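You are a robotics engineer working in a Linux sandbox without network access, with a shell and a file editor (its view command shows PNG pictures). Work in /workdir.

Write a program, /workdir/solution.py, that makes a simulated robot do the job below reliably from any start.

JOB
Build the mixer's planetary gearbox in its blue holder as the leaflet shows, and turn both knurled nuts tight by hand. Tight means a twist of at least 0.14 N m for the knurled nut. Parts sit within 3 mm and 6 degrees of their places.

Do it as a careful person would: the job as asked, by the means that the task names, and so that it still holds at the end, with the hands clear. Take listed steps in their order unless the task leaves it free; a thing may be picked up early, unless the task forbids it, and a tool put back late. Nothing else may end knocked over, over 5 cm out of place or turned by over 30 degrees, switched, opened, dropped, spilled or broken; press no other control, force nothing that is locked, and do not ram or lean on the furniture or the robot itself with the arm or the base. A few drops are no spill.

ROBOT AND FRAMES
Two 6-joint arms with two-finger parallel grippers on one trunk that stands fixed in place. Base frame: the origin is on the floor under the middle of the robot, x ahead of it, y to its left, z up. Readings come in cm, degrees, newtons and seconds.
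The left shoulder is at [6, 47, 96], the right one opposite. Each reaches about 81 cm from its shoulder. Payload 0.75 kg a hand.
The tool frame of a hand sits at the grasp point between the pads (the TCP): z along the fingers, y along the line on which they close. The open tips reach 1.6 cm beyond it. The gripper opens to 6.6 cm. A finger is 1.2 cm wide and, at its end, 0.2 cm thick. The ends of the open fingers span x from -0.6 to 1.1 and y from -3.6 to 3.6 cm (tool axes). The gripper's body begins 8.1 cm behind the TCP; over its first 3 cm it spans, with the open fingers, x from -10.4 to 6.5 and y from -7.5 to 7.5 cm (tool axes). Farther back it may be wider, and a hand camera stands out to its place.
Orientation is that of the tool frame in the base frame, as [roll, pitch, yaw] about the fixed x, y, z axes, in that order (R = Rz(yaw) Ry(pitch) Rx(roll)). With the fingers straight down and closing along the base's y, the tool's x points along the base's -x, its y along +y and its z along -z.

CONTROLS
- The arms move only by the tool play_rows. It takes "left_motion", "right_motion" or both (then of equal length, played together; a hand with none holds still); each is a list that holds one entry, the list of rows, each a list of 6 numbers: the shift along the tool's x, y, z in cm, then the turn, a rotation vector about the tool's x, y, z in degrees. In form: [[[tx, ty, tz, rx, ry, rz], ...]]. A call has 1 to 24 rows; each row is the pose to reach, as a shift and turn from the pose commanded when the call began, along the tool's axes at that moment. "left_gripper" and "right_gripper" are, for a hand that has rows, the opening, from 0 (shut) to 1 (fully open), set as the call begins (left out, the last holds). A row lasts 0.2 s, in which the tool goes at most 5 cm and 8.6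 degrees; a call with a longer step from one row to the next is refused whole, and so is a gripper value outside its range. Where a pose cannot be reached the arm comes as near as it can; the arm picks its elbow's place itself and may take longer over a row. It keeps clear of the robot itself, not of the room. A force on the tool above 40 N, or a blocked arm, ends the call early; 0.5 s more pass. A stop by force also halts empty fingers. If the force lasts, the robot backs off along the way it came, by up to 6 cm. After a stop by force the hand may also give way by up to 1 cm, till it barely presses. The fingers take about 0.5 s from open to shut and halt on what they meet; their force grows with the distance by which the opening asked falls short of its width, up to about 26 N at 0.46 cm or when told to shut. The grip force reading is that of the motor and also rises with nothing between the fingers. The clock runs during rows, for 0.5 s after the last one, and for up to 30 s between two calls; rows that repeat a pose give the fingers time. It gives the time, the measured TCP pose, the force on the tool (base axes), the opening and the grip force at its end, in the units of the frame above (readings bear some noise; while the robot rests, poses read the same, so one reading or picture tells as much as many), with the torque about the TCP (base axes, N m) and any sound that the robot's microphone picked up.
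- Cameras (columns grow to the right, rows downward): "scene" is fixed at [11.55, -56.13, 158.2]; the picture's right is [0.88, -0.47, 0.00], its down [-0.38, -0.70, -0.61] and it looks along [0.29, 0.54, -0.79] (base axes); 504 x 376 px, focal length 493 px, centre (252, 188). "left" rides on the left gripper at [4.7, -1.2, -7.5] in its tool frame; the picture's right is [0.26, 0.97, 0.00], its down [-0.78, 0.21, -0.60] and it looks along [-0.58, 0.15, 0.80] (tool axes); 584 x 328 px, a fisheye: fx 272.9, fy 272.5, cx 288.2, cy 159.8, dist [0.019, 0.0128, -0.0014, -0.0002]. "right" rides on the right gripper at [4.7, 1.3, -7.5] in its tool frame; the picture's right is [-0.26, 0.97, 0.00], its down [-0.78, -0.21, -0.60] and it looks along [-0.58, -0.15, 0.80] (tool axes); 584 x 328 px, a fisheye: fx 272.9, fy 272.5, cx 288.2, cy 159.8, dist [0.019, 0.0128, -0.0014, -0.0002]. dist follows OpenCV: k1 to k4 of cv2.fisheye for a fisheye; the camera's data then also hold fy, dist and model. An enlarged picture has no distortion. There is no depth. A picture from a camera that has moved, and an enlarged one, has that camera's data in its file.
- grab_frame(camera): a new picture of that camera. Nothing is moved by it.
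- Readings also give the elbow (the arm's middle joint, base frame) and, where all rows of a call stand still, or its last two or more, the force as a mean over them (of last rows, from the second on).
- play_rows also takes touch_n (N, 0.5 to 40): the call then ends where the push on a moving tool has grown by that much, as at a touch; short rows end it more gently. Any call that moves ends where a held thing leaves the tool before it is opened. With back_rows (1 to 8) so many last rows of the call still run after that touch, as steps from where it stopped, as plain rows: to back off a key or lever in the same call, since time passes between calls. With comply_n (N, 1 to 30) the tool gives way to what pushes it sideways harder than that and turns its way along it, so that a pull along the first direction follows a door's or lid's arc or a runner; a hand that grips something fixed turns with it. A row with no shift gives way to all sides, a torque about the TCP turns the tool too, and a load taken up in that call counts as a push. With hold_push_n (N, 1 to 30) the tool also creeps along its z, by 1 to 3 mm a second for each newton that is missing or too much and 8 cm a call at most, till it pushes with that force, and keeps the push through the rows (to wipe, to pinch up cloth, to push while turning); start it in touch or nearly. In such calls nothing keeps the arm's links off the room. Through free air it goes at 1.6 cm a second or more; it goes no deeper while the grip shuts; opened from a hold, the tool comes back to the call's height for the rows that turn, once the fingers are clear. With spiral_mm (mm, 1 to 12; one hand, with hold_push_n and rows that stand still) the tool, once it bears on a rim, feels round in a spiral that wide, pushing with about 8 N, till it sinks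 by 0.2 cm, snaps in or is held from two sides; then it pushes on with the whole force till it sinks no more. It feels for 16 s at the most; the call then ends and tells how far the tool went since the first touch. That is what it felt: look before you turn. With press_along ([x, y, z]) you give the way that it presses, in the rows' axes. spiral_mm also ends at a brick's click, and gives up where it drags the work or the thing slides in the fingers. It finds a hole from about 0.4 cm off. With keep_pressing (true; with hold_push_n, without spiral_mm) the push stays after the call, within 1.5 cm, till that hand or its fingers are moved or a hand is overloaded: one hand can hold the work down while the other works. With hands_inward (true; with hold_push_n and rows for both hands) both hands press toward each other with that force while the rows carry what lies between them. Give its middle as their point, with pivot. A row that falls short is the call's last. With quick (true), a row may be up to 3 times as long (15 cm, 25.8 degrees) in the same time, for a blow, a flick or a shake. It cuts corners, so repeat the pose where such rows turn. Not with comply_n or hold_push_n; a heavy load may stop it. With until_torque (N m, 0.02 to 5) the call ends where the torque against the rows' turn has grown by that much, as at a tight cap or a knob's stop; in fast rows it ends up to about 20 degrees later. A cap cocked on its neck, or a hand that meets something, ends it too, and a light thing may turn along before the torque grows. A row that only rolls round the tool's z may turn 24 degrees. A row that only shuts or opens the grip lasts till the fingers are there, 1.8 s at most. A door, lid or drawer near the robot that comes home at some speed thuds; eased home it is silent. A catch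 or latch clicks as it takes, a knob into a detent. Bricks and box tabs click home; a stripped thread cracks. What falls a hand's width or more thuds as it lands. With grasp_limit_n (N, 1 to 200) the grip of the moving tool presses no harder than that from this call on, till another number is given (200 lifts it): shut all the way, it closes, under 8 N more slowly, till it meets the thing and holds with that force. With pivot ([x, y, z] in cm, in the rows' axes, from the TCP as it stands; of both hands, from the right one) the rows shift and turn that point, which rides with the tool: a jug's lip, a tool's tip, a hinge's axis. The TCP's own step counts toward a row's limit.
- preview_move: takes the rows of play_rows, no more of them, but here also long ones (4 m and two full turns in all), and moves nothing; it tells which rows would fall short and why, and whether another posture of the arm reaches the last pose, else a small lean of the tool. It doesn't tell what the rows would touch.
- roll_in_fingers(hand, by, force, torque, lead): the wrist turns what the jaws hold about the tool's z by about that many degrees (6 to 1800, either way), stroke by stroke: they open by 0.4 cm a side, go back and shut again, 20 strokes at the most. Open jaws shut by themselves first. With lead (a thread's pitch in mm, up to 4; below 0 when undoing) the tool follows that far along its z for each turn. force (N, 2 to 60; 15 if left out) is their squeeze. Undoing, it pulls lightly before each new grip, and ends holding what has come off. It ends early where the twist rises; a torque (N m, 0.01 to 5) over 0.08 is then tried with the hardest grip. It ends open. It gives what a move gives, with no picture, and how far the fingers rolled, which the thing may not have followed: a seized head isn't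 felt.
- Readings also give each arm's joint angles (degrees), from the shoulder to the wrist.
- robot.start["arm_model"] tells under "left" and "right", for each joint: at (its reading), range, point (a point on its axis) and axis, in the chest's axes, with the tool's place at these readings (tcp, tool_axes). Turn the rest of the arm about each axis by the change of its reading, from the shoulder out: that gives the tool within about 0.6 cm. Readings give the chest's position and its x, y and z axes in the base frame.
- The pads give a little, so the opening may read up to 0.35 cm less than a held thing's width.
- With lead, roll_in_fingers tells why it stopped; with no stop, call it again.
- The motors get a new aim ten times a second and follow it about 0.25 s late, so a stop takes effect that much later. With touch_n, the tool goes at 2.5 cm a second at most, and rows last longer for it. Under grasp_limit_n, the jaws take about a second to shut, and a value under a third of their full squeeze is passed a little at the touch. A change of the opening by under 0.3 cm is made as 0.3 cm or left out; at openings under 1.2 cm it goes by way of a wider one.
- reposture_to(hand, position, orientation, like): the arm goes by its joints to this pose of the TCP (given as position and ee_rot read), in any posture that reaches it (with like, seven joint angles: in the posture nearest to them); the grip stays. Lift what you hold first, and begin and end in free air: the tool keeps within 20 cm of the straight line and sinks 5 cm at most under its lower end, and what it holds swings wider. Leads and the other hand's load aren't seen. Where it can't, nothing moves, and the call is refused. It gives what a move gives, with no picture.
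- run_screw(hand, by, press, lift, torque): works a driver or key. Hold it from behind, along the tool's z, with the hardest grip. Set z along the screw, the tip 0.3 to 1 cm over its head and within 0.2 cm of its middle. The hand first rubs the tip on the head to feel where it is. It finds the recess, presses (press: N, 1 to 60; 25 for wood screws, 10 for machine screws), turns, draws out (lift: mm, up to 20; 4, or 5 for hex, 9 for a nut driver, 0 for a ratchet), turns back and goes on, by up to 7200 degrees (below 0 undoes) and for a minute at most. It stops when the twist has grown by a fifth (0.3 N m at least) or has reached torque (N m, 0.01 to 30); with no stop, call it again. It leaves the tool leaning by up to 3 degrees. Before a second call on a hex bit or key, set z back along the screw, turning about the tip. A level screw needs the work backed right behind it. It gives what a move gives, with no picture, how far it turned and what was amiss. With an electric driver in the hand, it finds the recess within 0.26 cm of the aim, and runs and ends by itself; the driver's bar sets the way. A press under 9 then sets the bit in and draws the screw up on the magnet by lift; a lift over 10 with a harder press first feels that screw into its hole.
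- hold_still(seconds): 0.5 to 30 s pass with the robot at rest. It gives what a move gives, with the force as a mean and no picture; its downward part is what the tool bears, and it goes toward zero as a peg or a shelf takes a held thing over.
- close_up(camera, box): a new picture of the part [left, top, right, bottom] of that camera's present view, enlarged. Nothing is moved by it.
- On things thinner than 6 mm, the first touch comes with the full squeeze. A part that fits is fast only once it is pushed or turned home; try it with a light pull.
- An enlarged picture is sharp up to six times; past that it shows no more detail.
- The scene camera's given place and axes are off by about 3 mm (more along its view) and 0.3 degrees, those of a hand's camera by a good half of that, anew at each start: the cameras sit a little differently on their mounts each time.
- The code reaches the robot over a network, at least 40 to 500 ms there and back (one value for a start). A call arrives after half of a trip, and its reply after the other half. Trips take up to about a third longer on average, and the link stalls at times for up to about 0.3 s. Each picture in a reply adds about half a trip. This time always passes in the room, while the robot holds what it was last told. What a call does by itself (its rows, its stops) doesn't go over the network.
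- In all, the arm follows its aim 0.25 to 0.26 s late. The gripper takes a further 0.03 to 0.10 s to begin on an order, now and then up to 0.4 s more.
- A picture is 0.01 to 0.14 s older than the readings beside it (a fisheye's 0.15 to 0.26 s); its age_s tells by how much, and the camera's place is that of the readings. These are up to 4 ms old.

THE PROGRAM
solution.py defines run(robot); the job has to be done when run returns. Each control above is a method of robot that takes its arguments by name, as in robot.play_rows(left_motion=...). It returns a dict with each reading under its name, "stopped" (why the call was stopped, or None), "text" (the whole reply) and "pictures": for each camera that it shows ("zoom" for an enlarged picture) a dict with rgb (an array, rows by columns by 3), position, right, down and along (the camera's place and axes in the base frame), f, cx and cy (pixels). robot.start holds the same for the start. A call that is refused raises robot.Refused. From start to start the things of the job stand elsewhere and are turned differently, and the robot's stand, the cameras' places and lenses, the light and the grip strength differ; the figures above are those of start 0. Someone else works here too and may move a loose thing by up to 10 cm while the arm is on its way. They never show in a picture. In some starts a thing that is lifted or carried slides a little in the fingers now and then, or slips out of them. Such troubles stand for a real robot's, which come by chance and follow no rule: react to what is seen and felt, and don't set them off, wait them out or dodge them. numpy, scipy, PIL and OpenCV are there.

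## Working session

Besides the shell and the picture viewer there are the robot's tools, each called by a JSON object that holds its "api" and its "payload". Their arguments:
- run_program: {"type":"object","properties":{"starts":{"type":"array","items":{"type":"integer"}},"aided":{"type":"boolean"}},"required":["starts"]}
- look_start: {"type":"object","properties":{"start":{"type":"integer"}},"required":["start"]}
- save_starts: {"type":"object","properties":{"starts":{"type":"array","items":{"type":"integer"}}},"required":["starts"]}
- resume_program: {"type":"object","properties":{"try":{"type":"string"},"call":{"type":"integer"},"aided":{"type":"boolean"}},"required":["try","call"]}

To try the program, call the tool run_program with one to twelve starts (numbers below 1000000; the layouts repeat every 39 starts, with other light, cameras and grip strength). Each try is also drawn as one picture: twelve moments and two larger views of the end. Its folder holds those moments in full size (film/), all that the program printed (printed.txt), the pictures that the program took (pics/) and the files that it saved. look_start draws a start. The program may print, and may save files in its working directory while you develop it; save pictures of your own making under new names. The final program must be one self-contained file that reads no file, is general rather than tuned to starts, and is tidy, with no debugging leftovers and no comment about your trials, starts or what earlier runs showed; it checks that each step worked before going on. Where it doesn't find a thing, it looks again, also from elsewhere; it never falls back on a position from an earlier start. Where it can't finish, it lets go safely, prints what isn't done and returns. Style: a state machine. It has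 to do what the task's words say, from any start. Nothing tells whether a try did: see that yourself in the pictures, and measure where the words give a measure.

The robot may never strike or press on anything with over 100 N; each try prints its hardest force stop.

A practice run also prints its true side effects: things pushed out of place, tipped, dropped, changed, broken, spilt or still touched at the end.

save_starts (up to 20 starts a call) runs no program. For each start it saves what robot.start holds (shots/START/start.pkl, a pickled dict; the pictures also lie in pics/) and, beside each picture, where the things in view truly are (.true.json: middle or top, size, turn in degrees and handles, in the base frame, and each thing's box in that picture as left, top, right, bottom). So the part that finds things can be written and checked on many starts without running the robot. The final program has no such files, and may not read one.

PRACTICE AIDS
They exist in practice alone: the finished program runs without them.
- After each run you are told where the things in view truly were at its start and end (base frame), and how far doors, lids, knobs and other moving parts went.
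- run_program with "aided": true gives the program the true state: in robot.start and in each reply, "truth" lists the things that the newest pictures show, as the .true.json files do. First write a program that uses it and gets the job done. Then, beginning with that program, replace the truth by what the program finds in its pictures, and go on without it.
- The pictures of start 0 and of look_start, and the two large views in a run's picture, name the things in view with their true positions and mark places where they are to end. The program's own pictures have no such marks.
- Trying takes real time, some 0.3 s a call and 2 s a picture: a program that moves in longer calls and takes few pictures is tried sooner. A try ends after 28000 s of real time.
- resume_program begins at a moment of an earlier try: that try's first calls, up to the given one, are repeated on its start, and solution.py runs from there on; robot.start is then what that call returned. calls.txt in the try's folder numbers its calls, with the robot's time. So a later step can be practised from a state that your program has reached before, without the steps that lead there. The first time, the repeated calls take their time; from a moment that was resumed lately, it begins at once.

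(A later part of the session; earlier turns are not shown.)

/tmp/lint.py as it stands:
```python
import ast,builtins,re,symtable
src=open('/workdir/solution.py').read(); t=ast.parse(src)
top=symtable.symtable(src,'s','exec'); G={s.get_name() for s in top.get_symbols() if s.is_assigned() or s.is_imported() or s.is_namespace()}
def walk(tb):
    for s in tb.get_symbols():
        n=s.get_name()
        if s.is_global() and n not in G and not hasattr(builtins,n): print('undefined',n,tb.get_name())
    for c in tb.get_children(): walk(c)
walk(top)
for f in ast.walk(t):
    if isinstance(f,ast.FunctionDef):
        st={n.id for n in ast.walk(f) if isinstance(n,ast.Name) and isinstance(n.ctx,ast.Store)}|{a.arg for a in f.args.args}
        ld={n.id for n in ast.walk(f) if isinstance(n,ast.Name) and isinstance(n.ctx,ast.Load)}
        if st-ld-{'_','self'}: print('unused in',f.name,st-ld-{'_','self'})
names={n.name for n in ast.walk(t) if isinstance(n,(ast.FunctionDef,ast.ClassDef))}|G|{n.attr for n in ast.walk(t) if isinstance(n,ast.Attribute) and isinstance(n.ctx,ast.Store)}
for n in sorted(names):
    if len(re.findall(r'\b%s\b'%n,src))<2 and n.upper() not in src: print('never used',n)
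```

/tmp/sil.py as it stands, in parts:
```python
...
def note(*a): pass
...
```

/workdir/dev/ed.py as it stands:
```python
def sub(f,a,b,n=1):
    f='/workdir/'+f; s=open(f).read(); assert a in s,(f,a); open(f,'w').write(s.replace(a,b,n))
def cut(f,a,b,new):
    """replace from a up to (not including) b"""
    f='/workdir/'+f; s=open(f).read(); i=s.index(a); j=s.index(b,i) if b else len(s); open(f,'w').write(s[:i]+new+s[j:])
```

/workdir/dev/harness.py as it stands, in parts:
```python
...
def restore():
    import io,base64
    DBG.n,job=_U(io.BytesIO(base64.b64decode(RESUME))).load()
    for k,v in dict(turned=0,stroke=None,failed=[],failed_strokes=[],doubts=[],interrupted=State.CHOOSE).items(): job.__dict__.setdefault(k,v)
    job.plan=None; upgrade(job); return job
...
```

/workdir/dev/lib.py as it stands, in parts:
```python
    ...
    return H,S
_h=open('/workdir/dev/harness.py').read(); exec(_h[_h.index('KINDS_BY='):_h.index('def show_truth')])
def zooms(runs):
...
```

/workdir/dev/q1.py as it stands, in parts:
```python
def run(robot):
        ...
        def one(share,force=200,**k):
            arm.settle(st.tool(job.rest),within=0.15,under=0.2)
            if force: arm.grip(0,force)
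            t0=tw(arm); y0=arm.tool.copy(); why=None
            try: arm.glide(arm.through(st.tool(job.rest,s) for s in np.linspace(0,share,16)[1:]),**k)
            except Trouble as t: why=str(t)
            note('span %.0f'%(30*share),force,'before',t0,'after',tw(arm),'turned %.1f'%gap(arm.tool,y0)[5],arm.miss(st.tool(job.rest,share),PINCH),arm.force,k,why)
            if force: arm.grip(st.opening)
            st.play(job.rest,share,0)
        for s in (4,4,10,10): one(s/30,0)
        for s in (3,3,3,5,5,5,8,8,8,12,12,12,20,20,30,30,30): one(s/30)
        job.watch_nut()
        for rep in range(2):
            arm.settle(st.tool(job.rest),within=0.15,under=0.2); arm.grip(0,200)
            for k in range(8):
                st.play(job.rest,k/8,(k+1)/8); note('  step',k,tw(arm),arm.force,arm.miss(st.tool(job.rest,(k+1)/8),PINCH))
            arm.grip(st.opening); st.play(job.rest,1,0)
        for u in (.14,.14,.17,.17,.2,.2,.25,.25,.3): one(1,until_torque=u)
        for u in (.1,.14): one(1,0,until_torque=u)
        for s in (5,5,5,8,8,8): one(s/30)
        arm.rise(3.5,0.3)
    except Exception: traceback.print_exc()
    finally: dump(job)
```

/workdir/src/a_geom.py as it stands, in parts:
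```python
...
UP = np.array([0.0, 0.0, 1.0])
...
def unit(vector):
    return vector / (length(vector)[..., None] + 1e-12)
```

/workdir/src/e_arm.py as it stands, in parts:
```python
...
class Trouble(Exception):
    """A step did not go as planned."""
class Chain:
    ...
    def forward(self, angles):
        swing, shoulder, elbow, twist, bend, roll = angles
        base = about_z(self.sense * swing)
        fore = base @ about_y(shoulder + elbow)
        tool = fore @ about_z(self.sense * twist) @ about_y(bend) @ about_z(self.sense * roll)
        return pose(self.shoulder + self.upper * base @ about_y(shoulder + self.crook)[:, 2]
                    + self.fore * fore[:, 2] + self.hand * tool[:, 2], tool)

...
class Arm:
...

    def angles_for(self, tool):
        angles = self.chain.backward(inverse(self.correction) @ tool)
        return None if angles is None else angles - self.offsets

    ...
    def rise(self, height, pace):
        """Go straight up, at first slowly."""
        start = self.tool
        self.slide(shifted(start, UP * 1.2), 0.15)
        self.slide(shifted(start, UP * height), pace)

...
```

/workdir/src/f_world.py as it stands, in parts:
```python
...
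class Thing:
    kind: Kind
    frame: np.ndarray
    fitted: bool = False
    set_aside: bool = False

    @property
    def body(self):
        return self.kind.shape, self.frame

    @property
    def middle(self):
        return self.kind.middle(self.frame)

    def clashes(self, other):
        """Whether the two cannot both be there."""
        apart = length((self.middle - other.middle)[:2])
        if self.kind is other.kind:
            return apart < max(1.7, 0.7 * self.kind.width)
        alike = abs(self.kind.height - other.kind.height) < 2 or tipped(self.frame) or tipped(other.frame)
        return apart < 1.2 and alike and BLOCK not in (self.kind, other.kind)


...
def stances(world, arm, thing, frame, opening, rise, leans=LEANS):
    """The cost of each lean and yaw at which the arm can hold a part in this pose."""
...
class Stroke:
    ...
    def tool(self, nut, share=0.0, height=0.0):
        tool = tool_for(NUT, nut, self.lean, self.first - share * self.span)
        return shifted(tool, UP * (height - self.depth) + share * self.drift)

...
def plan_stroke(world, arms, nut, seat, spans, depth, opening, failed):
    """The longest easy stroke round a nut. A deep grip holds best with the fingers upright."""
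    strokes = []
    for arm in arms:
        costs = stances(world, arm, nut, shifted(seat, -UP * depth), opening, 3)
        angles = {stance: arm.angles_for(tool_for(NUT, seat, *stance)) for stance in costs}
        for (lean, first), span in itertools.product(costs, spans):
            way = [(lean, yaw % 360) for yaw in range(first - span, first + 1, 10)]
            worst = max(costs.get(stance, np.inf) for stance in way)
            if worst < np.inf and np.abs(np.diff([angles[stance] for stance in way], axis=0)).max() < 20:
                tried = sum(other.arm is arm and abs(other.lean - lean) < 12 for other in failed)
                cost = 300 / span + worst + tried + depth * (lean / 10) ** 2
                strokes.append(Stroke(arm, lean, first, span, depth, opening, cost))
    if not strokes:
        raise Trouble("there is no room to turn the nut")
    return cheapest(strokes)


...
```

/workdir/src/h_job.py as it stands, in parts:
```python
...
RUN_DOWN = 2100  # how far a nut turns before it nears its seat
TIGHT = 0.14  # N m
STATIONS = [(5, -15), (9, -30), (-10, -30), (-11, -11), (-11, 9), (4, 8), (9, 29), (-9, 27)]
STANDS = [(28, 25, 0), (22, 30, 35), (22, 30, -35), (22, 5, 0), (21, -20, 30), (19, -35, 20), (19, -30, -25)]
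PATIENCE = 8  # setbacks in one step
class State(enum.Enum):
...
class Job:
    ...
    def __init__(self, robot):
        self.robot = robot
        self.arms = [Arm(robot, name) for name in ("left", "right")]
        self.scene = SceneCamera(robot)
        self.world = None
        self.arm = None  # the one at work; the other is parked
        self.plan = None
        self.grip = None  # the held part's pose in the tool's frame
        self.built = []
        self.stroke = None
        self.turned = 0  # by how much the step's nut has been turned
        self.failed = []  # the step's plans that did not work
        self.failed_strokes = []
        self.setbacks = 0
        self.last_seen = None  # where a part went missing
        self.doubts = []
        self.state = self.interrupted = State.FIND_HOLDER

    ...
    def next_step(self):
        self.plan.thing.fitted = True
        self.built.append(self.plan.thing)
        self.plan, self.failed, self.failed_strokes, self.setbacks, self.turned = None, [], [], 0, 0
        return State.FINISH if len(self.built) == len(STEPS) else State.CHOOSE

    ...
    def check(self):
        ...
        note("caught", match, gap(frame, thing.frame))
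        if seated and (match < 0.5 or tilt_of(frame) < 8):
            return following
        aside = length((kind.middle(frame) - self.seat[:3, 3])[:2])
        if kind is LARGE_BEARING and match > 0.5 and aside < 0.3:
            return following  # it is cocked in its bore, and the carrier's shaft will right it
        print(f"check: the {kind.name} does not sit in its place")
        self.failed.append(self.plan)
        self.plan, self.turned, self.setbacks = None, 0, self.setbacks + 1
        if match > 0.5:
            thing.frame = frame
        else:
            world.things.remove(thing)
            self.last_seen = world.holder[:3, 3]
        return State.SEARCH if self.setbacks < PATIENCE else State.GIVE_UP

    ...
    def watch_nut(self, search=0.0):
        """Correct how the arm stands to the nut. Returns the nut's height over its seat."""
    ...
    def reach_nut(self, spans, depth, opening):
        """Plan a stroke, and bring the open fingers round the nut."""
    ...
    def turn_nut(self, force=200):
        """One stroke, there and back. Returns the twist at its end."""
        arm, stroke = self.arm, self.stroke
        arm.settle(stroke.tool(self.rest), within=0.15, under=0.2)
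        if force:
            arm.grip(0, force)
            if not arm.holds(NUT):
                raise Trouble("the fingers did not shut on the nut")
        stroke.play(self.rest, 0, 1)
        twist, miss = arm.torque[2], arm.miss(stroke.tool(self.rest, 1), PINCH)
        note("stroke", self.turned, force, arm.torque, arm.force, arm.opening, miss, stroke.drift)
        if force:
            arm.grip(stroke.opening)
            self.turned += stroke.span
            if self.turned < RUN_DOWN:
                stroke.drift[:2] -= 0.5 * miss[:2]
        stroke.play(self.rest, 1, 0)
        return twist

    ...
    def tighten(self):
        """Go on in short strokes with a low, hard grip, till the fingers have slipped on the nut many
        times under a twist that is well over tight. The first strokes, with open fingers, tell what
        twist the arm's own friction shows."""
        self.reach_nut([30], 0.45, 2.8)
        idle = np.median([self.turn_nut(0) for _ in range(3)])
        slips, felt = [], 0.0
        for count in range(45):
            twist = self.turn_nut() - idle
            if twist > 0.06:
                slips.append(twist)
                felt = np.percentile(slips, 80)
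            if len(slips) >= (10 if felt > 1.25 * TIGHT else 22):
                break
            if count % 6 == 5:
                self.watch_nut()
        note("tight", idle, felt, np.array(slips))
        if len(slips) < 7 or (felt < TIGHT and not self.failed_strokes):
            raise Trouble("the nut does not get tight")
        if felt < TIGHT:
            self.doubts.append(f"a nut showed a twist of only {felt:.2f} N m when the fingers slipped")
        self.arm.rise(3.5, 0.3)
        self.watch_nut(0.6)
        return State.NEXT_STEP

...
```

```bash
cd /workdir; python3 - <<'P'
s=open('dev/q1.py').read()
a=s.index("        for s in (4,4,10,10)"); b=s.index("        arm.rise(3.5")
s=s[:a]+'''        one(1,0); one(1,0)
        t=st.tool(job.rest,0.5)[:3,0]*(1,1,0); t=unit(t); y=st.tool(job.rest,0.5)[:3,1]
        for rep in range(3):
            for name,d in (('0',0*t),('t-.3',-.3*t),('t+.3',.3*t),('t-.15',-.15*t),('t+.15',.15*t),('z+.2',.2*UP),('z-.2',-.2*UP)):
                st.drift=d; note(name); one(1)
            st.drift=0*t
            if rep<2: job.watch_nut()
'''+s[b:]
open('dev/q2.py','w').write(s)
P
R=059_start29:1290 ./mk harness n0 t1 q2
```

```text
(no output)
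```

{"api": "resume_program", "payload": {"try": "059_start29", "call": 1290}}

```text
start 29: the program ran to its end; ended at 2188 s after 130 calls; force stops 0; side effects: none; picture: runs/061_start29/film.png
truly, at the start (base frame, cm): gearbox housing middle [38.8, 14.7, 77.8], turned -1.0 degrees; large ball bearing middle [41.1, 22.4, 74.4], turned -136.0 degrees; output carrier middle [48.0, 7.9, 77.0], turned -79.0 degrees; black planet carrier middle [59.5, -14.6, 77.3], turned -97.0 degrees; motor pinion middle [40.4, -9.3, 75.9], turned 164.0 degrees; steel planet gear middle [41.8, -7.5, 74.6], turned 52.0 degrees; steel planet gear middle [41.7, -15.3, 74.6], turned 93.0 degrees; steel planet gear middle [38.1, -21.4, 74.6], turned -31.0 degrees; steel planet gear middle [51.8, -20.7, 74.6], turned -66.0 degrees; bronze planet gear middle [45.8, 2.6, 74.5], turned -94.0 degrees; bronze planet gear middle [46.9, -1.5, 74.5], turned -78.0 degrees; bronze planet gear middle [48.2, -6.3, 74.5], turned -113.0 degrees; tall black ring gear middle [43.9, 38.2, 75.0], turned -87.0 degrees; short bronze ring gear middle [56.9, 33.0, 74.7], turned 67.0 degrees; gearbox end cover middle [55.3, 16.7, 74.8], turned -174.0 degrees; small ball bearing middle [41.0, 1.4, 74.4], turned 31.0 degrees
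truly, at the end (base frame, cm): gearbox housing middle [55.1, 5.5, 80.2], turned 88.0 degrees; motor pinion middle [55.1, 5.5, 83.3], turned 171.0 degrees; tall black ring gear middle [55.1, 5.5, 80.0], turned 87.0 degrees; short bronze ring gear middle [55.1, 5.5, 81.7], turned -92.0 degrees; gearbox end cover middle [55.1, 5.5, 83.2], turned -92.0 degrees; small ball bearing middle [55.1, 5.5, 83.7], turned 80.0 degrees; knurled nut middle [52.9, -7.4, 74.9], turned -75.0 degrees; knurled nut middle [55.0, 2.1, 84.2], turned 107.0 degrees; mixer gearbox leaflet middle [74.8, 5.5, 87.3], turned -90.0 degrees; shaft rack middle [59.6, -13.7, 75.3], turned -97.0 degrees; black end plate middle [43.1, -43.0, 74.6], turned -90.0 degrees; motor cylinder middle [52.1, -42.5, 76.0], turned -90.0 degrees; vane rack middle [51.6, -69.0, 74.9], turned -90.0 degrees; bronze end plate middle [60.9, -42.5, 74.6], turned -90.0 degrees; slotted rotor middle [56.4, -69.0, 78.3], turned -90.0 degrees
real 309 s, cpu 4 s, calls 1420
```

```bash
cd /workdir; cut -c1-170 runs/061_start29/notes.txt | awk '/^[0-9]+: (0|[tz][-+]\.[0-9]+)$/{printf "%-7s", $2; next}{print}'
```

```text
1290: strokes left 25 320 30
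1292: gearbox 0.69 742 [ 0.03  0.05 -0.02  0.21  0.17 -0.92]
1293: placed 0.81 [ 0.02  0.01 -0.04 -0.05 -0.6  -0.39]
1296: gearbox 0.61 794 [ 0.03 -0.04  0.02  0.22  0.06  0.05]
1297: placed 0.77 [ 0.03  0.01 -0.05 -0.35 -0.61 11.95]
1304: span 30 0 before [ 0.   -0.03] after [0.01 0.01] turned -29.6 [-0.01  0.03  0.44 -0.22 -0.33 -0.06] [ 6.6 -5.2  0.9] {} None
1306: span 30 0 before [-0.01  0.03] after [ 0.04 -0.01] turned -29.4 [ 0.02 -0.04 -0.04 -0.   -0.06 -0.27] [-11.8   8.3   0. ] {} None
0      1309: span 30 200 before [0.07 0.05] after [0.1  0.06] turned -29.6 [-0.03  0.06 -0.06  0.24  0.11 -0.54] [-4.8  4.5  0.8] {} None
t-.3   1313: span 30 200 before [-0.05 -0.02] after [0.14 0.06] turned -29.5 [ 0.02  0.08 -0.04  0.07 -0.32 -0.24] [-11.8   9.6  -0.6] {} None
t+.3   1317: span 30 200 before [ 0.02 -0.05] after [0.19 0.1 ] turned -29.0 [-0.07  0.   -0.09  0.28  0.03 -0.65] [-10.6   7.8   1.3] {} None
t-.15  1321: span 30 200 before [0.04 0.03] after [0.17 0.11] turned -29.4 [ 0.03  0.04 -0.07 -0.12 -0.11 -0.53] [-11.4   9.3  -0.1] {} None
t+.15  1325: span 30 200 before [0.03 0.01] after [0.06 0.09] turned -29.9 [-0.08  0.12 -0.06  0.03 -0.14 -0.11] [ 2.3 -3.   6.8] {} None
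z+.2   1329: span 30 200 before [ 0.   -0.02] after [0.18 0.11] turned -29.0 [ 0.01 -0.02  0.16  0.08 -0.04 -0.48] [-11.9   8.6  -0.2] {} None
z-.2   1336: span 30 200 before [-0.01 -0.  ] after [0.22 0.16] turned -29.1 [ 0.01  0.02 -0.07  0.07 -0.04 -0.7 ] [-11.    9.2   1.1] {} None
1339: gearbox 0.63 957 [-0.05 -0.06  0.03  0.23  0.03  0.3 ]
1340: placed 0.68 [ 0.1  -0.   -0.08 -0.53 -0.73 -3.52]
0      1342: span 30 200 before [ 0.01 -0.02] after [0.13 0.13] turned -29.1 [-0.08  0.03  0.02  0.26 -0.22 -0.37] [ 3.6 -2.8  4.6] {} None
t-.3   1347: span 30 200 before [ 0.   -0.05] after [0.17 0.11] turned -28.9 [-0.02  0.02  0.05  0.27 -0.32 -0.78] [-11.6   9.4   1.8] {} None
t+.3   1351: span 30 200 before [-0.06 -0.03] after [0.16 0.13] turned -29.1 [-0.08 -0.08  0.06 -0.02 -0.03 -0.67] [-3.7  3.8  2. ] {} None
t-.15  1355: span 30 200 before [0.03 0.08] after [0.1  0.13] turned -29.0 [-0.05  0.05  0.12  0.15 -0.26 -0.64] [ 3.6 -2.9  3.7] {} None
t+.15  1359: span 30 200 before [-0.05 -0.09] after [0.17 0.07] turned -28.9 [-0.04 -0.06 -0.02  0.2  -0.34 -0.56] [-11.8   8.4   0.9] {} None
z+.2   1363: span 30 200 before [-0.05  0.04] after [0.2  0.11] turned -29.0 [-0.01 -0.12  0.22 -0.06 -0.53 -0.57] [-12.7  11.1   0.1] {} None
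z-.2   1369: span 30 200 before [0.   0.07] after [0.2  0.11] turned -29.0 [-0.04 -0.   -0.26  0.3  -0.12 -1.05] [-11.9   9.    0.7] {} None
1372: gearbox 0.61 954 [ 0.01 -0.02  0.01  0.11 -0.14  0.06]
1373: placed 0.69 [ 0.08 -0.03 -0.09 -0.64 -0.57 -3.59]
0      1382: span 30 200 before [ 0.07 -0.04] after [0.24 0.16] turned -29.2 [-0.01 -0.08 -0.01 -0.03 -0.21 -0.75] [-12.2   9.7  -0.4] {} None
t-.3   1389: span 30 200 before [0.02 0.01] after [0.15 0.08] turned -29.2 [-0.    0.06  0.02 -0.2  -0.36 -0.59] [-11.6   9.1   0. ] {} None
t+.3   1397: span 30 200 before [0.   0.08] after [0.26 0.21] turned -29.1 [-0.08 -0.07 -0.06  0.2  -0.23 -0.87] [-11.6  10.   -0.2] {} None
t-.15  1402: span 30 200 before [-0.06  0.01] after [0.28 0.2 ] turned -28.9 [-0.04  0.09 -0.07  0.15 -0.44 -0.75] [-11.8   8.9  -0.2] {} None
t+.15  1407: span 30 200 before [ 0.   -0.05] after [0.23 0.22] turned -28.6 [-0.05 -0.08  0.14  0.13 -0.35 -0.8 ] [ 0.   0.2 -0.3] {} None
z+.2   1411: span 30 200 before [ 0.02 -0.03] after [0.26 0.19] turned -28.4 [-0.   -0.14  0.32 -0.33 -0.61 -0.99] [-12.8   9.4   0.1] {} None
z-.2   1416: span 30 200 before [-0.11 -0.04] after [0.24 0.14] turned -29.0 [-0.06  0.07 -0.32  0.27 -0.1  -0.44] [-10.6   8.1   0.9] {} None
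```

```bash
cd /workdir; cp -r src /tmp/src_bak10; sed -n 28,36p src/h_job.py; sed -n 80,96p src/e_arm.py; python3 - <<'P'
exec(open('dev/ed.py').read())
sub('src/h_job.py','TIGHT = 0.14  # N m\n','TIGHT = 0.14  # N m\nFIRM = 0.175  # a twist that is over tight by more than its reading can be off\n')
sub('src/h_job.py','twist, miss = arm.torque[2], arm.miss','twist, miss = arm.twist, arm.miss')
sub('src/h_job.py','note("stroke", self.turned, force, arm.torque,','note("stroke", self.turned, force, twist, arm.torque,')
s=open('src/h_job.py').read()
a=s.index('        """Go on in short strokes with a low'); b=s.index('        self.arm.rise(3.5, 0.3)\n        self.watch_nut(0.6)\n        return State.NEXT_STEP')
s=s[:a]+'''        """Go on in short strokes with a low, hard grip, till the fingers have slipped on the nut many
        times, and thrice under a firm twist; failing that, go at it in other stances. The first
        strokes, with open fingers, tell what twist the arm's own friction shows."""
        self.reach_nut([30], 0.45, 2.8)
        idle = np.median([self.turn_nut(0) for _ in range(3)])
        slips = []
        for count in range(48):
            twist = self.turn_nut() - idle
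            if twist > 0.06:
                slips.append(twist)
            if len(slips) >= 7:
                self.twist = max(self.twist, sorted(slips)[-3])
            if len(slips) >= (10 if self.twist > FIRM else 24):
                break
            if count % 6 == 5:
                self.watch_nut()
        note("tight", idle, self.twist, np.array(slips))
        tries = len(self.failed_strokes) + 1
        if self.twist < (FIRM if tries < 3 else TIGHT) and tries < 5:
            raise Trouble(f"the nut has shown a twist of only {self.twist:.2f} N m so far")
        if self.twist < TIGHT:
            self.doubts.append(f"a nut showed a twist of only {self.twist:.2f} N m")
'''+s[b:]
open('src/h_job.py','w').write(s)
sub('src/h_job.py',"        self.failed = []  # the step's","        self.twist = 0.0  # and what twist it has borne\n        self.failed = []  # the step's")
sub('src/h_job.py',"        self.plan, self.failed, self.failed_strokes, self.setbacks, self.turned = None, [], [], 0, 0\n","        self.plan, self.failed, self.failed_strokes = None, [], []\n        self.setbacks = self.turned = self.twist = 0\n")
sub('src/h_job.py',"self.plan, self.turned, self.setbacks = None, 0, self.setbacks + 1","self.plan, self.turned, self.twist, self.setbacks = None, 0, 0, self.setbacks + 1")
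sub('src/f_world.py',"tried = sum(other.arm is arm and abs(other.lean - lean) < 12 for other in failed)","tried = sum(0.6 + (abs(other.lean - lean) < 12) for other in failed if other.arm is arm)")
sub('src/e_arm.py','''    def angles_for(self, tool):''','''    @property
    def twist(self):
        """The torque about the vertical, from its part about the fingers' line, in which only the
        last joint's friction shows."""
        axis = self.chain.forward(self.angles)[:3, 2]
        return self.torque @ axis / axis[2]

    def angles_for(self, tool):''')
sub('dev/harness.py','dict(turned=0,','dict(turned=0,twist=0,')
P
diff -r /tmp/src_bak10 src; R=059_start29:1290 ./mk harness n0 t1
```

```text
]
PITCH = 0.08
RUN_DOWN = 2100  # how far a nut turns before it nears its seat
TIGHT = 0.14  # N m
STATIONS = [(5, -15), (9, -30), (-10, -30), (-11, -11), (-11, 9), (4, 8), (9, 29), (-9, 27)]
STANDS = [(28, 25, 0), (22, 30, 35), (22, 30, -35), (22, 5, 0), (21, -20, 30), (19, -35, 20), (19, -30, -25)]
PATIENCE = 8  # setbacks in one step


        self.asked = FULL_OPENING

    def note(self, reply):
        rotation = Rotation.from_euler("xyz", reply[self.name + "_ee_rot"], degrees=True)
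        self.angles = self.chain.nearest(pose(reply[self.name + "_position"], rotation.as_matrix()),
                                         np.array(reply[self.name + "_joint angles"])[JOINTS])
        self.opening = reply[self.name + "_opening"]
        self.force = np.array(reply[self.name + "_wrist_force"])
        self.torque = np.array(reply[self.name + "_wrist_torque"])

    @property
    def tool(self):
        return self.tool_at(self.angles)

    def tool_at(self, angles):
        return self.correction @ self.chain.forward(angles + self.offsets)

diff -r /tmp/src_bak10/e_arm.py src/e_arm.py
96a97,103
>     @property
>     def twist(self):
>         """The torque about the vertical, from its part about the fingers' line, in which only the
>         last joint's friction shows."""
>         axis = self.chain.forward(self.angles)[:3, 2]
>         return self.torque @ axis / axis[2]
> 
diff -r /tmp/src_bak10/f_world.py src/f_world.py
440c440
<                 tried = sum(other.arm is arm and abs(other.lean - lean) < 12 for other in failed)
---
>                 tried = sum(0.6 + (abs(other.lean - lean) < 12) for other in failed if other.arm is arm)
diff -r /tmp/src_bak10/h_job.py src/h_job.py
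31a32
> FIRM = 0.175  # a twist that is over tight by more than its reading can be off
55a57
>         self.twist = 0.0  # and what twist it has borne
257c259,260
<         self.plan, self.failed, self.failed_strokes, self.setbacks, self.turned = None, [], [], 0, 0
---
>         self.plan, self.failed, self.failed_strokes = None, [], []
>         self.setbacks = self.turned = self.twist = 0
539c542
<         self.plan, self.turned, self.setbacks = None, 0, self.setbacks + 1
---
>         self.plan, self.turned, self.twist, self.setbacks = None, 0, 0, self.setbacks + 1
607,608c610,611
<         twist, miss = arm.torque[2], arm.miss(stroke.tool(self.rest, 1), PINCH)
<         note("stroke", self.turned, force, arm.torque, arm.force, arm.opening, miss, stroke.drift)
---
>         twist, miss = arm.twist, arm.miss(stroke.tool(self.rest, 1), PINCH)
>         note("stroke", self.turned, force, twist, arm.torque, arm.force, arm.opening, miss, stroke.drift)
634,635c637,638
<         times under a twist that is well over tight. The first strokes, with open fingers, tell what
<         twist the arm's own friction shows."""
---
>         times, and thrice under a firm twist; failing that, go at it in other stances. The first
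>         strokes, with open fingers, tell what twist the arm's own friction shows."""
638,639c641,642
<         slips, felt = [], 0.0
<         for count in range(45):
---
>         slips = []
>         for count in range(48):
643,644c646,648
<                 felt = np.percentile(slips, 80)
<             if len(slips) >= (10 if felt > 1.25 * TIGHT else 22):
---
>             if len(slips) >= 7:
>                 self.twist = max(self.twist, sorted(slips)[-3])
>             if len(slips) >= (10 if self.twist > FIRM else 24):
648,652c652,657
<         note("tight", idle, felt, np.array(slips))
<         if len(slips) < 7 or (felt < TIGHT and not self.failed_strokes):
<             raise Trouble("the nut does not get tight")
<         if felt < TIGHT:
<             self.doubts.append(f"a nut showed a twist of only {felt:.2f} N m when the fingers slipped")
---
>         note("tight", idle, self.twist, np.array(slips))
>         tries = len(self.failed_strokes) + 1
>         if self.twist < (FIRM if tries < 3 else TIGHT) and tries < 5:
>             raise Trouble(f"the nut has shown a twist of only {self.twist:.2f} N m so far")
>         if self.twist < TIGHT:
>             self.doubts.append(f"a nut showed a twist of only {self.twist:.2f} N m")
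```

```bash
cd /workdir; cat > /tmp/mock.py <<'P'
import os,types,itertools
os.chdir('/tmp'); exec(open('/workdir/solution.py').read())
DBG.robot=None; job=restore(); arm=job.arms[0]
_print(arm.torque,arm.twist)
job.arm=types.SimpleNamespace(rise=lambda *a:None); job.reach_nut=job.watch_nut=lambda *a:None
for level in (0.0,0.1,0.15,0.22):
    job.twist=0; job.failed_strokes=[]; job.doubts=[]; n=[0]
    def tn(force=200): n[0]+=1; return level if force else 0.0
    job.turn_nut=tn
    while True:
        try: r=job.tighten(); break
        except Trouble as t: job.failed_strokes.append(1); last=str(t)
    _print(level,r,len(job.failed_strokes),n,job.doubts,job.twist)
job=restore(); thing=job.built.pop(); thing.fitted=False; failed=[]
for k in range(5):
    s=plan_stroke(job.world,job.arms,thing,job.seat,[30],.45,2.8,failed); failed.append(s); _print(s.arm.name,s.lean,s.first,round(s.cost,2))
job.plan=types.SimpleNamespace(thing=thing); _next(job); _print(job.twist,job.turned,job.setbacks,job.failed_strokes)
P
python3 /tmp/mock.py; printf 'def run(robot):\n    robot.hold_still(seconds=0.5)\n' > solution.py
```

```text
[-0.03 -0.14 -0.02] -0.048695424737477226
0.0 State.NEXT_STEP 4 [255] ['a nut showed a twist of only 0.00 N m'] 0
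0.1 State.NEXT_STEP 4 [135] ['a nut showed a twist of only 0.10 N m'] 0.1
0.15 State.NEXT_STEP 2 [81] [] 0.15
0.22 State.NEXT_STEP 0 [13] [] 0.22
left 25 320 15.83
left -30 130 17.19
left 25 320 18.03
right 35 70 18.2
left -30 130 19.39
0 0 0 []
```

{"api": "resume_program", "payload": {"try": "059_start29", "call": 1290}}

```text
start 29: the program ran to its end; ended at 1985 s after 1 calls; force stops 0; side effects: none; picture: runs/062_start29/film.png
truly, at the start (base frame, cm): gearbox housing middle [38.8, 14.7, 77.8], turned -1.0 degrees; large ball bearing middle [41.1, 22.4, 74.4], turned -136.0 degrees; output carrier middle [48.0, 7.9, 77.0], turned -79.0 degrees; black planet carrier middle [59.5, -14.6, 77.3], turned -97.0 degrees; motor pinion middle [40.4, -9.3, 75.9], turned 164.0 degrees; steel planet gear middle [41.8, -7.5, 74.6], turned 52.0 degrees; steel planet gear middle [41.7, -15.3, 74.6], turned 93.0 degrees; steel planet gear middle [38.1, -21.4, 74.6], turned -31.0 degrees; steel planet gear middle [51.8, -20.7, 74.6], turned -66.0 degrees; bronze planet gear middle [45.8, 2.6, 74.5], turned -94.0 degrees; bronze planet gear middle [46.9, -1.5, 74.5], turned -78.0 degrees; bronze planet gear middle [48.2, -6.3, 74.5], turned -113.0 degrees; tall black ring gear middle [43.9, 38.2, 75.0], turned -87.0 degrees; short bronze ring gear middle [56.9, 33.0, 74.7], turned 67.0 degrees; gearbox end cover middle [55.3, 16.7, 74.8], turned -174.0 degrees; small ball bearing middle [41.0, 1.4, 74.4], turned 31.0 degrees
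truly, at the end (base frame, cm): gearbox housing middle [55.1, 5.5, 80.2], turned 88.0 degrees; motor pinion middle [55.1, 5.5, 83.3], turned 172.0 degrees; tall black ring gear middle [55.1, 5.5, 80.0], turned 87.0 degrees; short bronze ring gear middle [55.1, 5.5, 81.7], turned -92.0 degrees; gearbox end cover middle [55.1, 5.5, 83.2], turned -92.0 degrees; small ball bearing middle [55.1, 5.5, 83.7], turned 80.0 degrees; knurled nut middle [52.9, -7.4, 74.9], turned -75.0 degrees; knurled nut middle [55.0, 2.1, 84.2], turned 117.0 degrees; mixer gearbox leaflet middle [74.8, 5.5, 87.3], turned -90.0 degrees; shaft rack middle [59.6, -13.7, 75.3], turned -97.0 degrees; black end plate middle [43.1, -43.0, 74.6], turned -90.0 degrees; motor cylinder middle [52.1, -42.5, 76.0], turned -90.0 degrees; vane rack middle [51.6, -69.0, 74.9], turned -90.0 degrees; bronze end plate middle [60.9, -42.5, 74.6], turned -90.0 degrees; slotted rotor middle [56.4, -69.0, 78.3], turned -90.0 degrees
```

```bash
cd /workdir; grep -al "truth \[.*yaw" runs/*/notes.txt | xargs grep -al "stroke" | tail -12; for d in $(grep -al "^ *[0-9]* truth \[" runs/*/notes.txt | tail -3); do echo == $d; grep -a "^ *[0-9]* truth\|: stroke\|tight" $d | awk '{ if ($2=="stroke" && $3<1900) next; print }' | cut -c1-110 | tail -60; done
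```

```text
runs/038_start1/notes.txt
runs/039_start1/notes.txt
runs/040_start5/notes.txt
runs/040_start8/notes.txt
runs/042_start41/notes.txt
runs/042_start43/notes.txt
runs/042_start47/notes.txt
runs/042_start58/notes.txt
runs/047_start90/notes.txt
runs/048_start93/notes.txt
runs/051_start122/notes.txt
runs/051_start46/notes.txt
== runs/058_start63/notes.txt
   truth [56.2, -24.6, 74.4] [74.0, 74.7] yaw -77.0 tilt 0
   truth [33.7, -3.9, 74.6] [74.0, 75.2] yaw 60.0 tilt 0
   truth [37.3, -7.9, 74.6] [74.0, 75.2] yaw -160.0 tilt 0
   truth [34.8, -17.9, 74.6] [74.0, 75.2] yaw -93.0 tilt 0
   truth [33.3, -23.0, 74.6] [74.0, 75.2] yaw 102.0 tilt 0
   truth [35.9, 3.4, 74.6] [74.0, 75.2] yaw 4.0 tilt 0
   truth [37.3, -7.9, 74.6] [74.0, 75.2] yaw -160.0 tilt 0
   truth [34.8, -17.9, 74.6] [74.0, 75.2] yaw -93.0 tilt 0
   truth [33.3, -23.0, 74.6] [74.0, 75.2] yaw 102.0 tilt 0
== runs/058_start65/notes.txt
   truth [60.4, -33.5, 74.4] [74.0, 74.7] yaw -103.0 tilt 0
   truth [42.3, 7.1, 74.6] [74.0, 75.2] yaw -42.0 tilt 0
   truth [41.7, -13.7, 74.6] [74.0, 75.2] yaw -123.0 tilt 0
   truth [52.3, -31.9, 74.6] [74.0, 75.2] yaw -5.0 tilt 0
   truth [48.3, -34.7, 74.6] [74.0, 75.2] yaw -159.0 tilt 0
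   truth [42.3, 7.1, 74.6] [74.0, 75.2] yaw -42.0 tilt 0
   truth [41.7, -13.7, 74.6] [74.0, 75.2] yaw -123.0 tilt 0
   truth [52.3, -31.9, 74.6] [74.0, 75.2] yaw -5.0 tilt 0
   truth [48.3, -34.7, 74.6] [74.0, 75.2] yaw -159.0 tilt 0
== runs/058_start66/notes.txt
   truth [55.4, -4.6, 74.4] [74.0, 74.7] yaw 33.0 tilt 0
   truth [37.4, -21.1, 74.6] [74.0, 75.2] yaw -83.0 tilt 0
   truth [34.8, -16.1, 74.6] [74.0, 75.2] yaw -71.0 tilt 0
   truth [32.7, -21.3, 74.6] [74.0, 75.2] yaw -131.0 tilt 0
   truth [37.7, -29.7, 74.6] [74.0, 75.2] yaw 62.0 tilt 0
   truth [37.4, -21.1, 74.6] [74.0, 75.2] yaw -83.0 tilt 0
   truth [37.3, -16.0, 74.6] [74.0, 75.2] yaw -71.0 tilt 0
   truth [32.7, -21.3, 74.6] [74.0, 75.2] yaw -131.0 tilt 0
   truth [37.7, -29.7, 74.6] [74.0, 75.2] yaw 62.0 tilt 0
```

```bash
cd /workdir; for d in $(grep -alE "^ +[0-9]+ truth \[" runs/*/notes.txt); do echo == $d $(grep -acE "^ +[0-9]+ truth \[" $d); done; for d in $(grep -alE "^ +[0-9]+ truth \[" runs/*/notes.txt | tail -3); do echo == $d; grep -aE "^ +[0-9]+ truth|: stroke|tight" $d | awk '{ if ($2=="stroke" && $3<2000) next; print }' | sed 's/\] \[.*\] \([0-9.]*\) \[.*/] \1/' | cut -c1-90 | tail -75; done
```

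```text
== runs/038_start1/notes.txt 24
== runs/039_start1/notes.txt 11
== runs/038_start1/notes.txt
1024: strokes right 20 110 120
    0 truth [45.2, -1.1, 84.7] [83.7, 85.6] yaw -143.0 tilt 0
    0 truth [45.2, -1.1, 84.7] [83.7, 85.6] yaw -143.0 tilt 0
    240 truth [45.1, -1.1, 84.6] [83.7, 85.6] yaw -25.0 tilt 0
    840 truth [45.2, -1.0, 84.5] [83.5, 85.4] yaw 97.0 tilt 0
    1440 truth [45.2, -1.1, 84.4] [83.4, 85.3] yaw -140.0 tilt 0
    2040 truth [45.2, -1.1, 84.2] [83.3, 85.2] yaw -20.0 tilt 0
    2040 truth [45.2, -1.1, 84.2] [83.3, 85.2] yaw -20.0 tilt 0
1124: strokes right -25 290 40
    2040 truth [45.2, -1.1, 84.2] [83.3, 85.2] yaw -20.0 tilt 0
    2040 truth [45.2, -1.1, 84.2] [83.3, 85.2] yaw -20.0 tilt 0
1142: stroke 2040 0 [-0.08  0.18  0.04] 2.76
1145: stroke 2040 0 [-0.08  0.17  0.03] 2.76
1147: stroke 2040 0 [-0.1   0.2   0.01] 2.76
1150: stroke 2040 200 [-0.04  0.14  0.08] 1.89
1154: stroke 2080 200 [-0.13  0.27  0.07] 1.85
1158: stroke 2120 200 [-0.11  0.18  0.09] 1.85
1162: stroke 2160 200 [-0.05  0.17  0.15] 1.85
1166: stroke 2200 200 [-0.02  0.21  0.13] 1.85
1170: stroke 2240 200 [-0.12  0.18  0.17] 1.85
    2280 truth [45.2, -1.1, 84.2] [83.2, 85.1] yaw 168.0 tilt 0
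1177: stroke 2280 200 [-0.09  0.19  0.08] 1.89
1181: stroke 2320 200 [-0.05  0.2   0.11] 1.89
1185: stroke 2360 200 [-0.05  0.16  0.15] 1.82
1189: stroke 2400 200 [-0.05  0.18  0.14] 1.82
1193: stroke 2440 200 [-0.1   0.16  0.11] 1.89
1199: stroke 2480 200 [-0.1   0.18  0.13] 1.89
    2520 truth [45.2, -1.1, 84.2] [83.2, 85.1] yaw 163.0 tilt 0
1206: stroke 2520 200 [-0.05  0.2   0.15] 1.89
1211: stroke 2560 200 [-0.02  0.14  0.12] 1.82
1216: stroke 2600 200 [-0.05  0.11  0.13] 1.89
1220: stroke 2640 200 [-0.04  0.19  0.17] 1.89
1225: stroke 2680 200 [-0.08  0.2   0.16] 1.89
1229: stroke 2720 200 [-0.03  0.1   0.11] 1.82
    2760 truth [45.2, -1.1, 84.2] [83.2, 85.1] yaw 160.0 tilt 0
1236: stroke 2760 200 [-0.07  0.23  0.16] 1.89
1241: stroke 2800 200 [-0.08  0.21  0.17] 1.89
1246: stroke 2840 200 [-0.07  0.22  0.19] 1.89
1248: tight 0.03 [0.12 0.1  0.14 0.08 0.12 0.11 0.08 0.1  0.12 0.09 0.1  0.14 0.13 0.08 0.
    2880 truth [45.2, -1.1, 84.2] [83.2, 85.1] yaw 158.0 tilt 0
1306: strokes right 0 10 120
    0 truth [45.1, -7.9, 84.7] [83.7, 85.6] yaw 180.0 tilt 0
    0 truth [45.1, -7.9, 84.7] [83.7, 85.6] yaw 180.0 tilt 0
    240 truth [45.0, -8.0, 84.6] [83.7, 85.6] yaw -58.0 tilt 0
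    840 truth [45.1, -7.9, 84.5] [83.5, 85.4] yaw 63.0 tilt 0
    1440 truth [45.1, -8.0, 84.4] [83.4, 85.3] yaw -173.0 tilt 0
    2040 truth [45.1, -7.9, 84.2] [83.3, 85.2] yaw -49.0 tilt 0
    2040 truth [45.1, -7.9, 84.2] [83.3, 85.2] yaw -49.0 tilt 0
1401: strokes right -10 290 40
    2040 truth [45.1, -7.9, 84.2] [83.3, 85.2] yaw -49.0 tilt 0
    2040 truth [45.1, -7.9, 84.2] [83.3, 85.2] yaw -49.0 tilt 0
1415: stroke 2040 0 [ 0.03  0.07 -0.02] 2.80
1417: stroke 2040 0 [0.05 0.03 0.  ] 2.80
1420: stroke 2040 0 [0.04 0.   0.  ] 2.80
1423: stroke 2040 200 [-0.17  0.24  0.01] 1.85
1428: stroke 2080 200 [-0.17  0.09  0.03] 1.85
1432: stroke 2120 200 [-0.05  0.21  0.1 ] 1.85
1436: stroke 2160 200 [0.02 0.07 0.23] 1.89
1440: stroke 2200 200 [ 0.14 -0.17  0.16] 1.89
1444: stroke 2240 200 [0.13 0.04 0.18] 1.89
    2280 truth [45.0, -7.9, 84.2] [83.2, 85.1] yaw 152.0 tilt 0
1452: stroke 2280 200 [-0.16  0.18  0.23] 1.85
1456: stroke 2320 200 [-0.11  0.16  0.18] 1.85
1460: stroke 2360 200 [-0.1   0.2   0.18] 1.85
1462: tight 0.00 [0.1  0.23 0.16 0.18 0.23 0.18 0.18]
    2400 truth [45.0, -7.9, 84.2] [83.2, 85.1] yaw 149.0 tilt 0
The gearbox is built and its nuts are tight.
== runs/039_start1/notes.txt
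1252: strokes right -25 290 40
    2880 truth [45.2, -1.1, 84.2] [83.2, 85.1] yaw 158.0 tilt 0
    2880 truth [45.2, -1.1, 84.2] [83.2, 85.1] yaw 158.0 tilt 0
1265: stroke 2880 0 [-0.06  0.19  0.04] 2.80
1267: stroke 2880 0 [-0.12  0.11  0.06] 2.80
1270: stroke 2880 200 [-0.07  0.22  0.19] 1.89
1275: stroke 2920 200 [-0.09  0.15  0.16] 1.89
1279: stroke 2960 200 [-0.06  0.19  0.17] 1.89
1283: stroke 3000 200 [-0.07  0.18  0.17] 1.89
1287: strokes right -10 220 40
    3040 truth [45.2, -1.2, 84.2] [83.2, 85.1] yaw 156.0 tilt 0
    3040 truth [45.2, -1.2, 84.2] [83.2, 85.1] yaw 156.0 tilt 0
1301: stroke 3040 0 [0.1  0.01 0.01] 2.80
1303: stroke 3040 0 [ 0.1  -0.06  0.07] 2.80
1306: stroke 3040 200 [ 0.19 -0.15  0.18] 1.85
1311: stroke 3080 200 [ 0.17 -0.11  0.14] 1.85
1316: stroke 3120 200 [ 0.18 -0.12  0.17] 1.85
1320: stroke 3160 200 [ 0.16 -0.11  0.1 ] 1.85
1324: strokes right 10 70 40
    3200 truth [45.2, -1.1, 84.2] [83.2, 85.1] yaw 154.0 tilt 0
    3200 truth [45.2, -1.1, 84.2] [83.2, 85.1] yaw 154.0 tilt 0
1339: stroke 3200 0 [-0.04  0.09  0.01] 2.76
1341: stroke 3200 0 [ 0.07 -0.05  0.  ] 2.76
1344: stroke 3200 200 [0.   0.14 0.15] 1.85
1348: stroke 3240 200 [-0.09  0.18  0.19] 1.85
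1352: stroke 3280 200 [ 0.25 -0.08  0.17] 1.85
1356: stroke 3320 200 [ 0.24 -0.08  0.18] 1.85
1360: strokes right 25 80 40
    3360 truth [45.2, -1.1, 84.2] [83.2, 85.1] yaw 152.0 tilt 0
    3360 truth [45.2, -1.1, 84.2] [83.2, 85.1] yaw 152.0 tilt 0
1374: stroke 3360 0 [ 0.02 -0.06 -0.01] 2.76
1377: stroke 3360 0 [ 0.16 -0.12 -0.02] 2.76
1380: stroke 3360 200 [ 0.2  -0.13  0.1 ] 1.85
1384: stroke 3400 200 [ 0.08 -0.08  0.1 ] 1.85
1388: stroke 3440 200 [ 0.08 -0.03  0.05] 1.68
1392: stroke 3480 200 [ 0.08 -0.02 -0.04] 1.65
1396: strokes right -25 290 40
    3520 truth [45.0, -1.1, 84.2] [83.2, 85.1] yaw 154.0 tilt 0
    3520 truth [45.0, -1.1, 84.2] [83.2, 85.1] yaw 154.0 tilt 0
1413: stroke 3520 0 [-0.1   0.19  0.05] 2.76
1415: stroke 3520 0 [-0.13  0.14  0.07] 2.76
1418: stroke 3520 200 [-0.03  0.13  0.22] 1.85
1422: stroke 3560 200 [ 0.06 -0.02  0.12] 1.85
1426: stroke 3600 200 [-0.07  0.16  0.22] 1.85
1432: stroke 3640 200 [ 0.1  -0.1   0.11] 1.85
1436: strokes right -10 290 40
    3680 truth [45.2, -1.1, 84.2] [83.2, 85.1] yaw 151.0 tilt 0
```

```bash
cd /workdir; ./mk; python3 /tmp/lint.py; wc -l solution.py; grep -n "note(\|truth\|DBG\|trace\|open(" solution.py | grep -v "self.note(\|def note" | head; grep -n -i "start [0-9]\|run [0-9]\|trial\|earlier run\|TODO\|debug" solution.py | head; sed -n 1,30p solution.py; cp solution.py /tmp/final_A.py
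```

```text
2625 solution.py
"""Builds the mixer's planetary gearbox in its blue holder, and turns both knurled nuts tight.

The holder and the parts are found by fitting their shapes to the edges in the cameras' pictures.
The arms lie well off their readings, so each one is calibrated on the holder, and every grasp and
every insertion is steered by close views from the hand's camera. Job, at the end, is the state
machine. It follows the leaflet's order, checks each part in its place before it goes on, and looks
for any part that was moved or dropped.
"""

import collections
import contextlib
import copy
import enum
import functools
import itertools
import math
from dataclasses import dataclass, field, replace

import cv2
import numpy as np
from scipy import ndimage
from scipy.optimize import least_squares, nnls
from scipy.spatial import ConvexHull
from scipy.spatial.transform import Rotation

# ----------------------------------------------------------------------------------------------
# Frames. Lengths are in cm, angles in degrees, poses are 4 x 4 matrices.
# ----------------------------------------------------------------------------------------------

RAD = np.pi / 180
```

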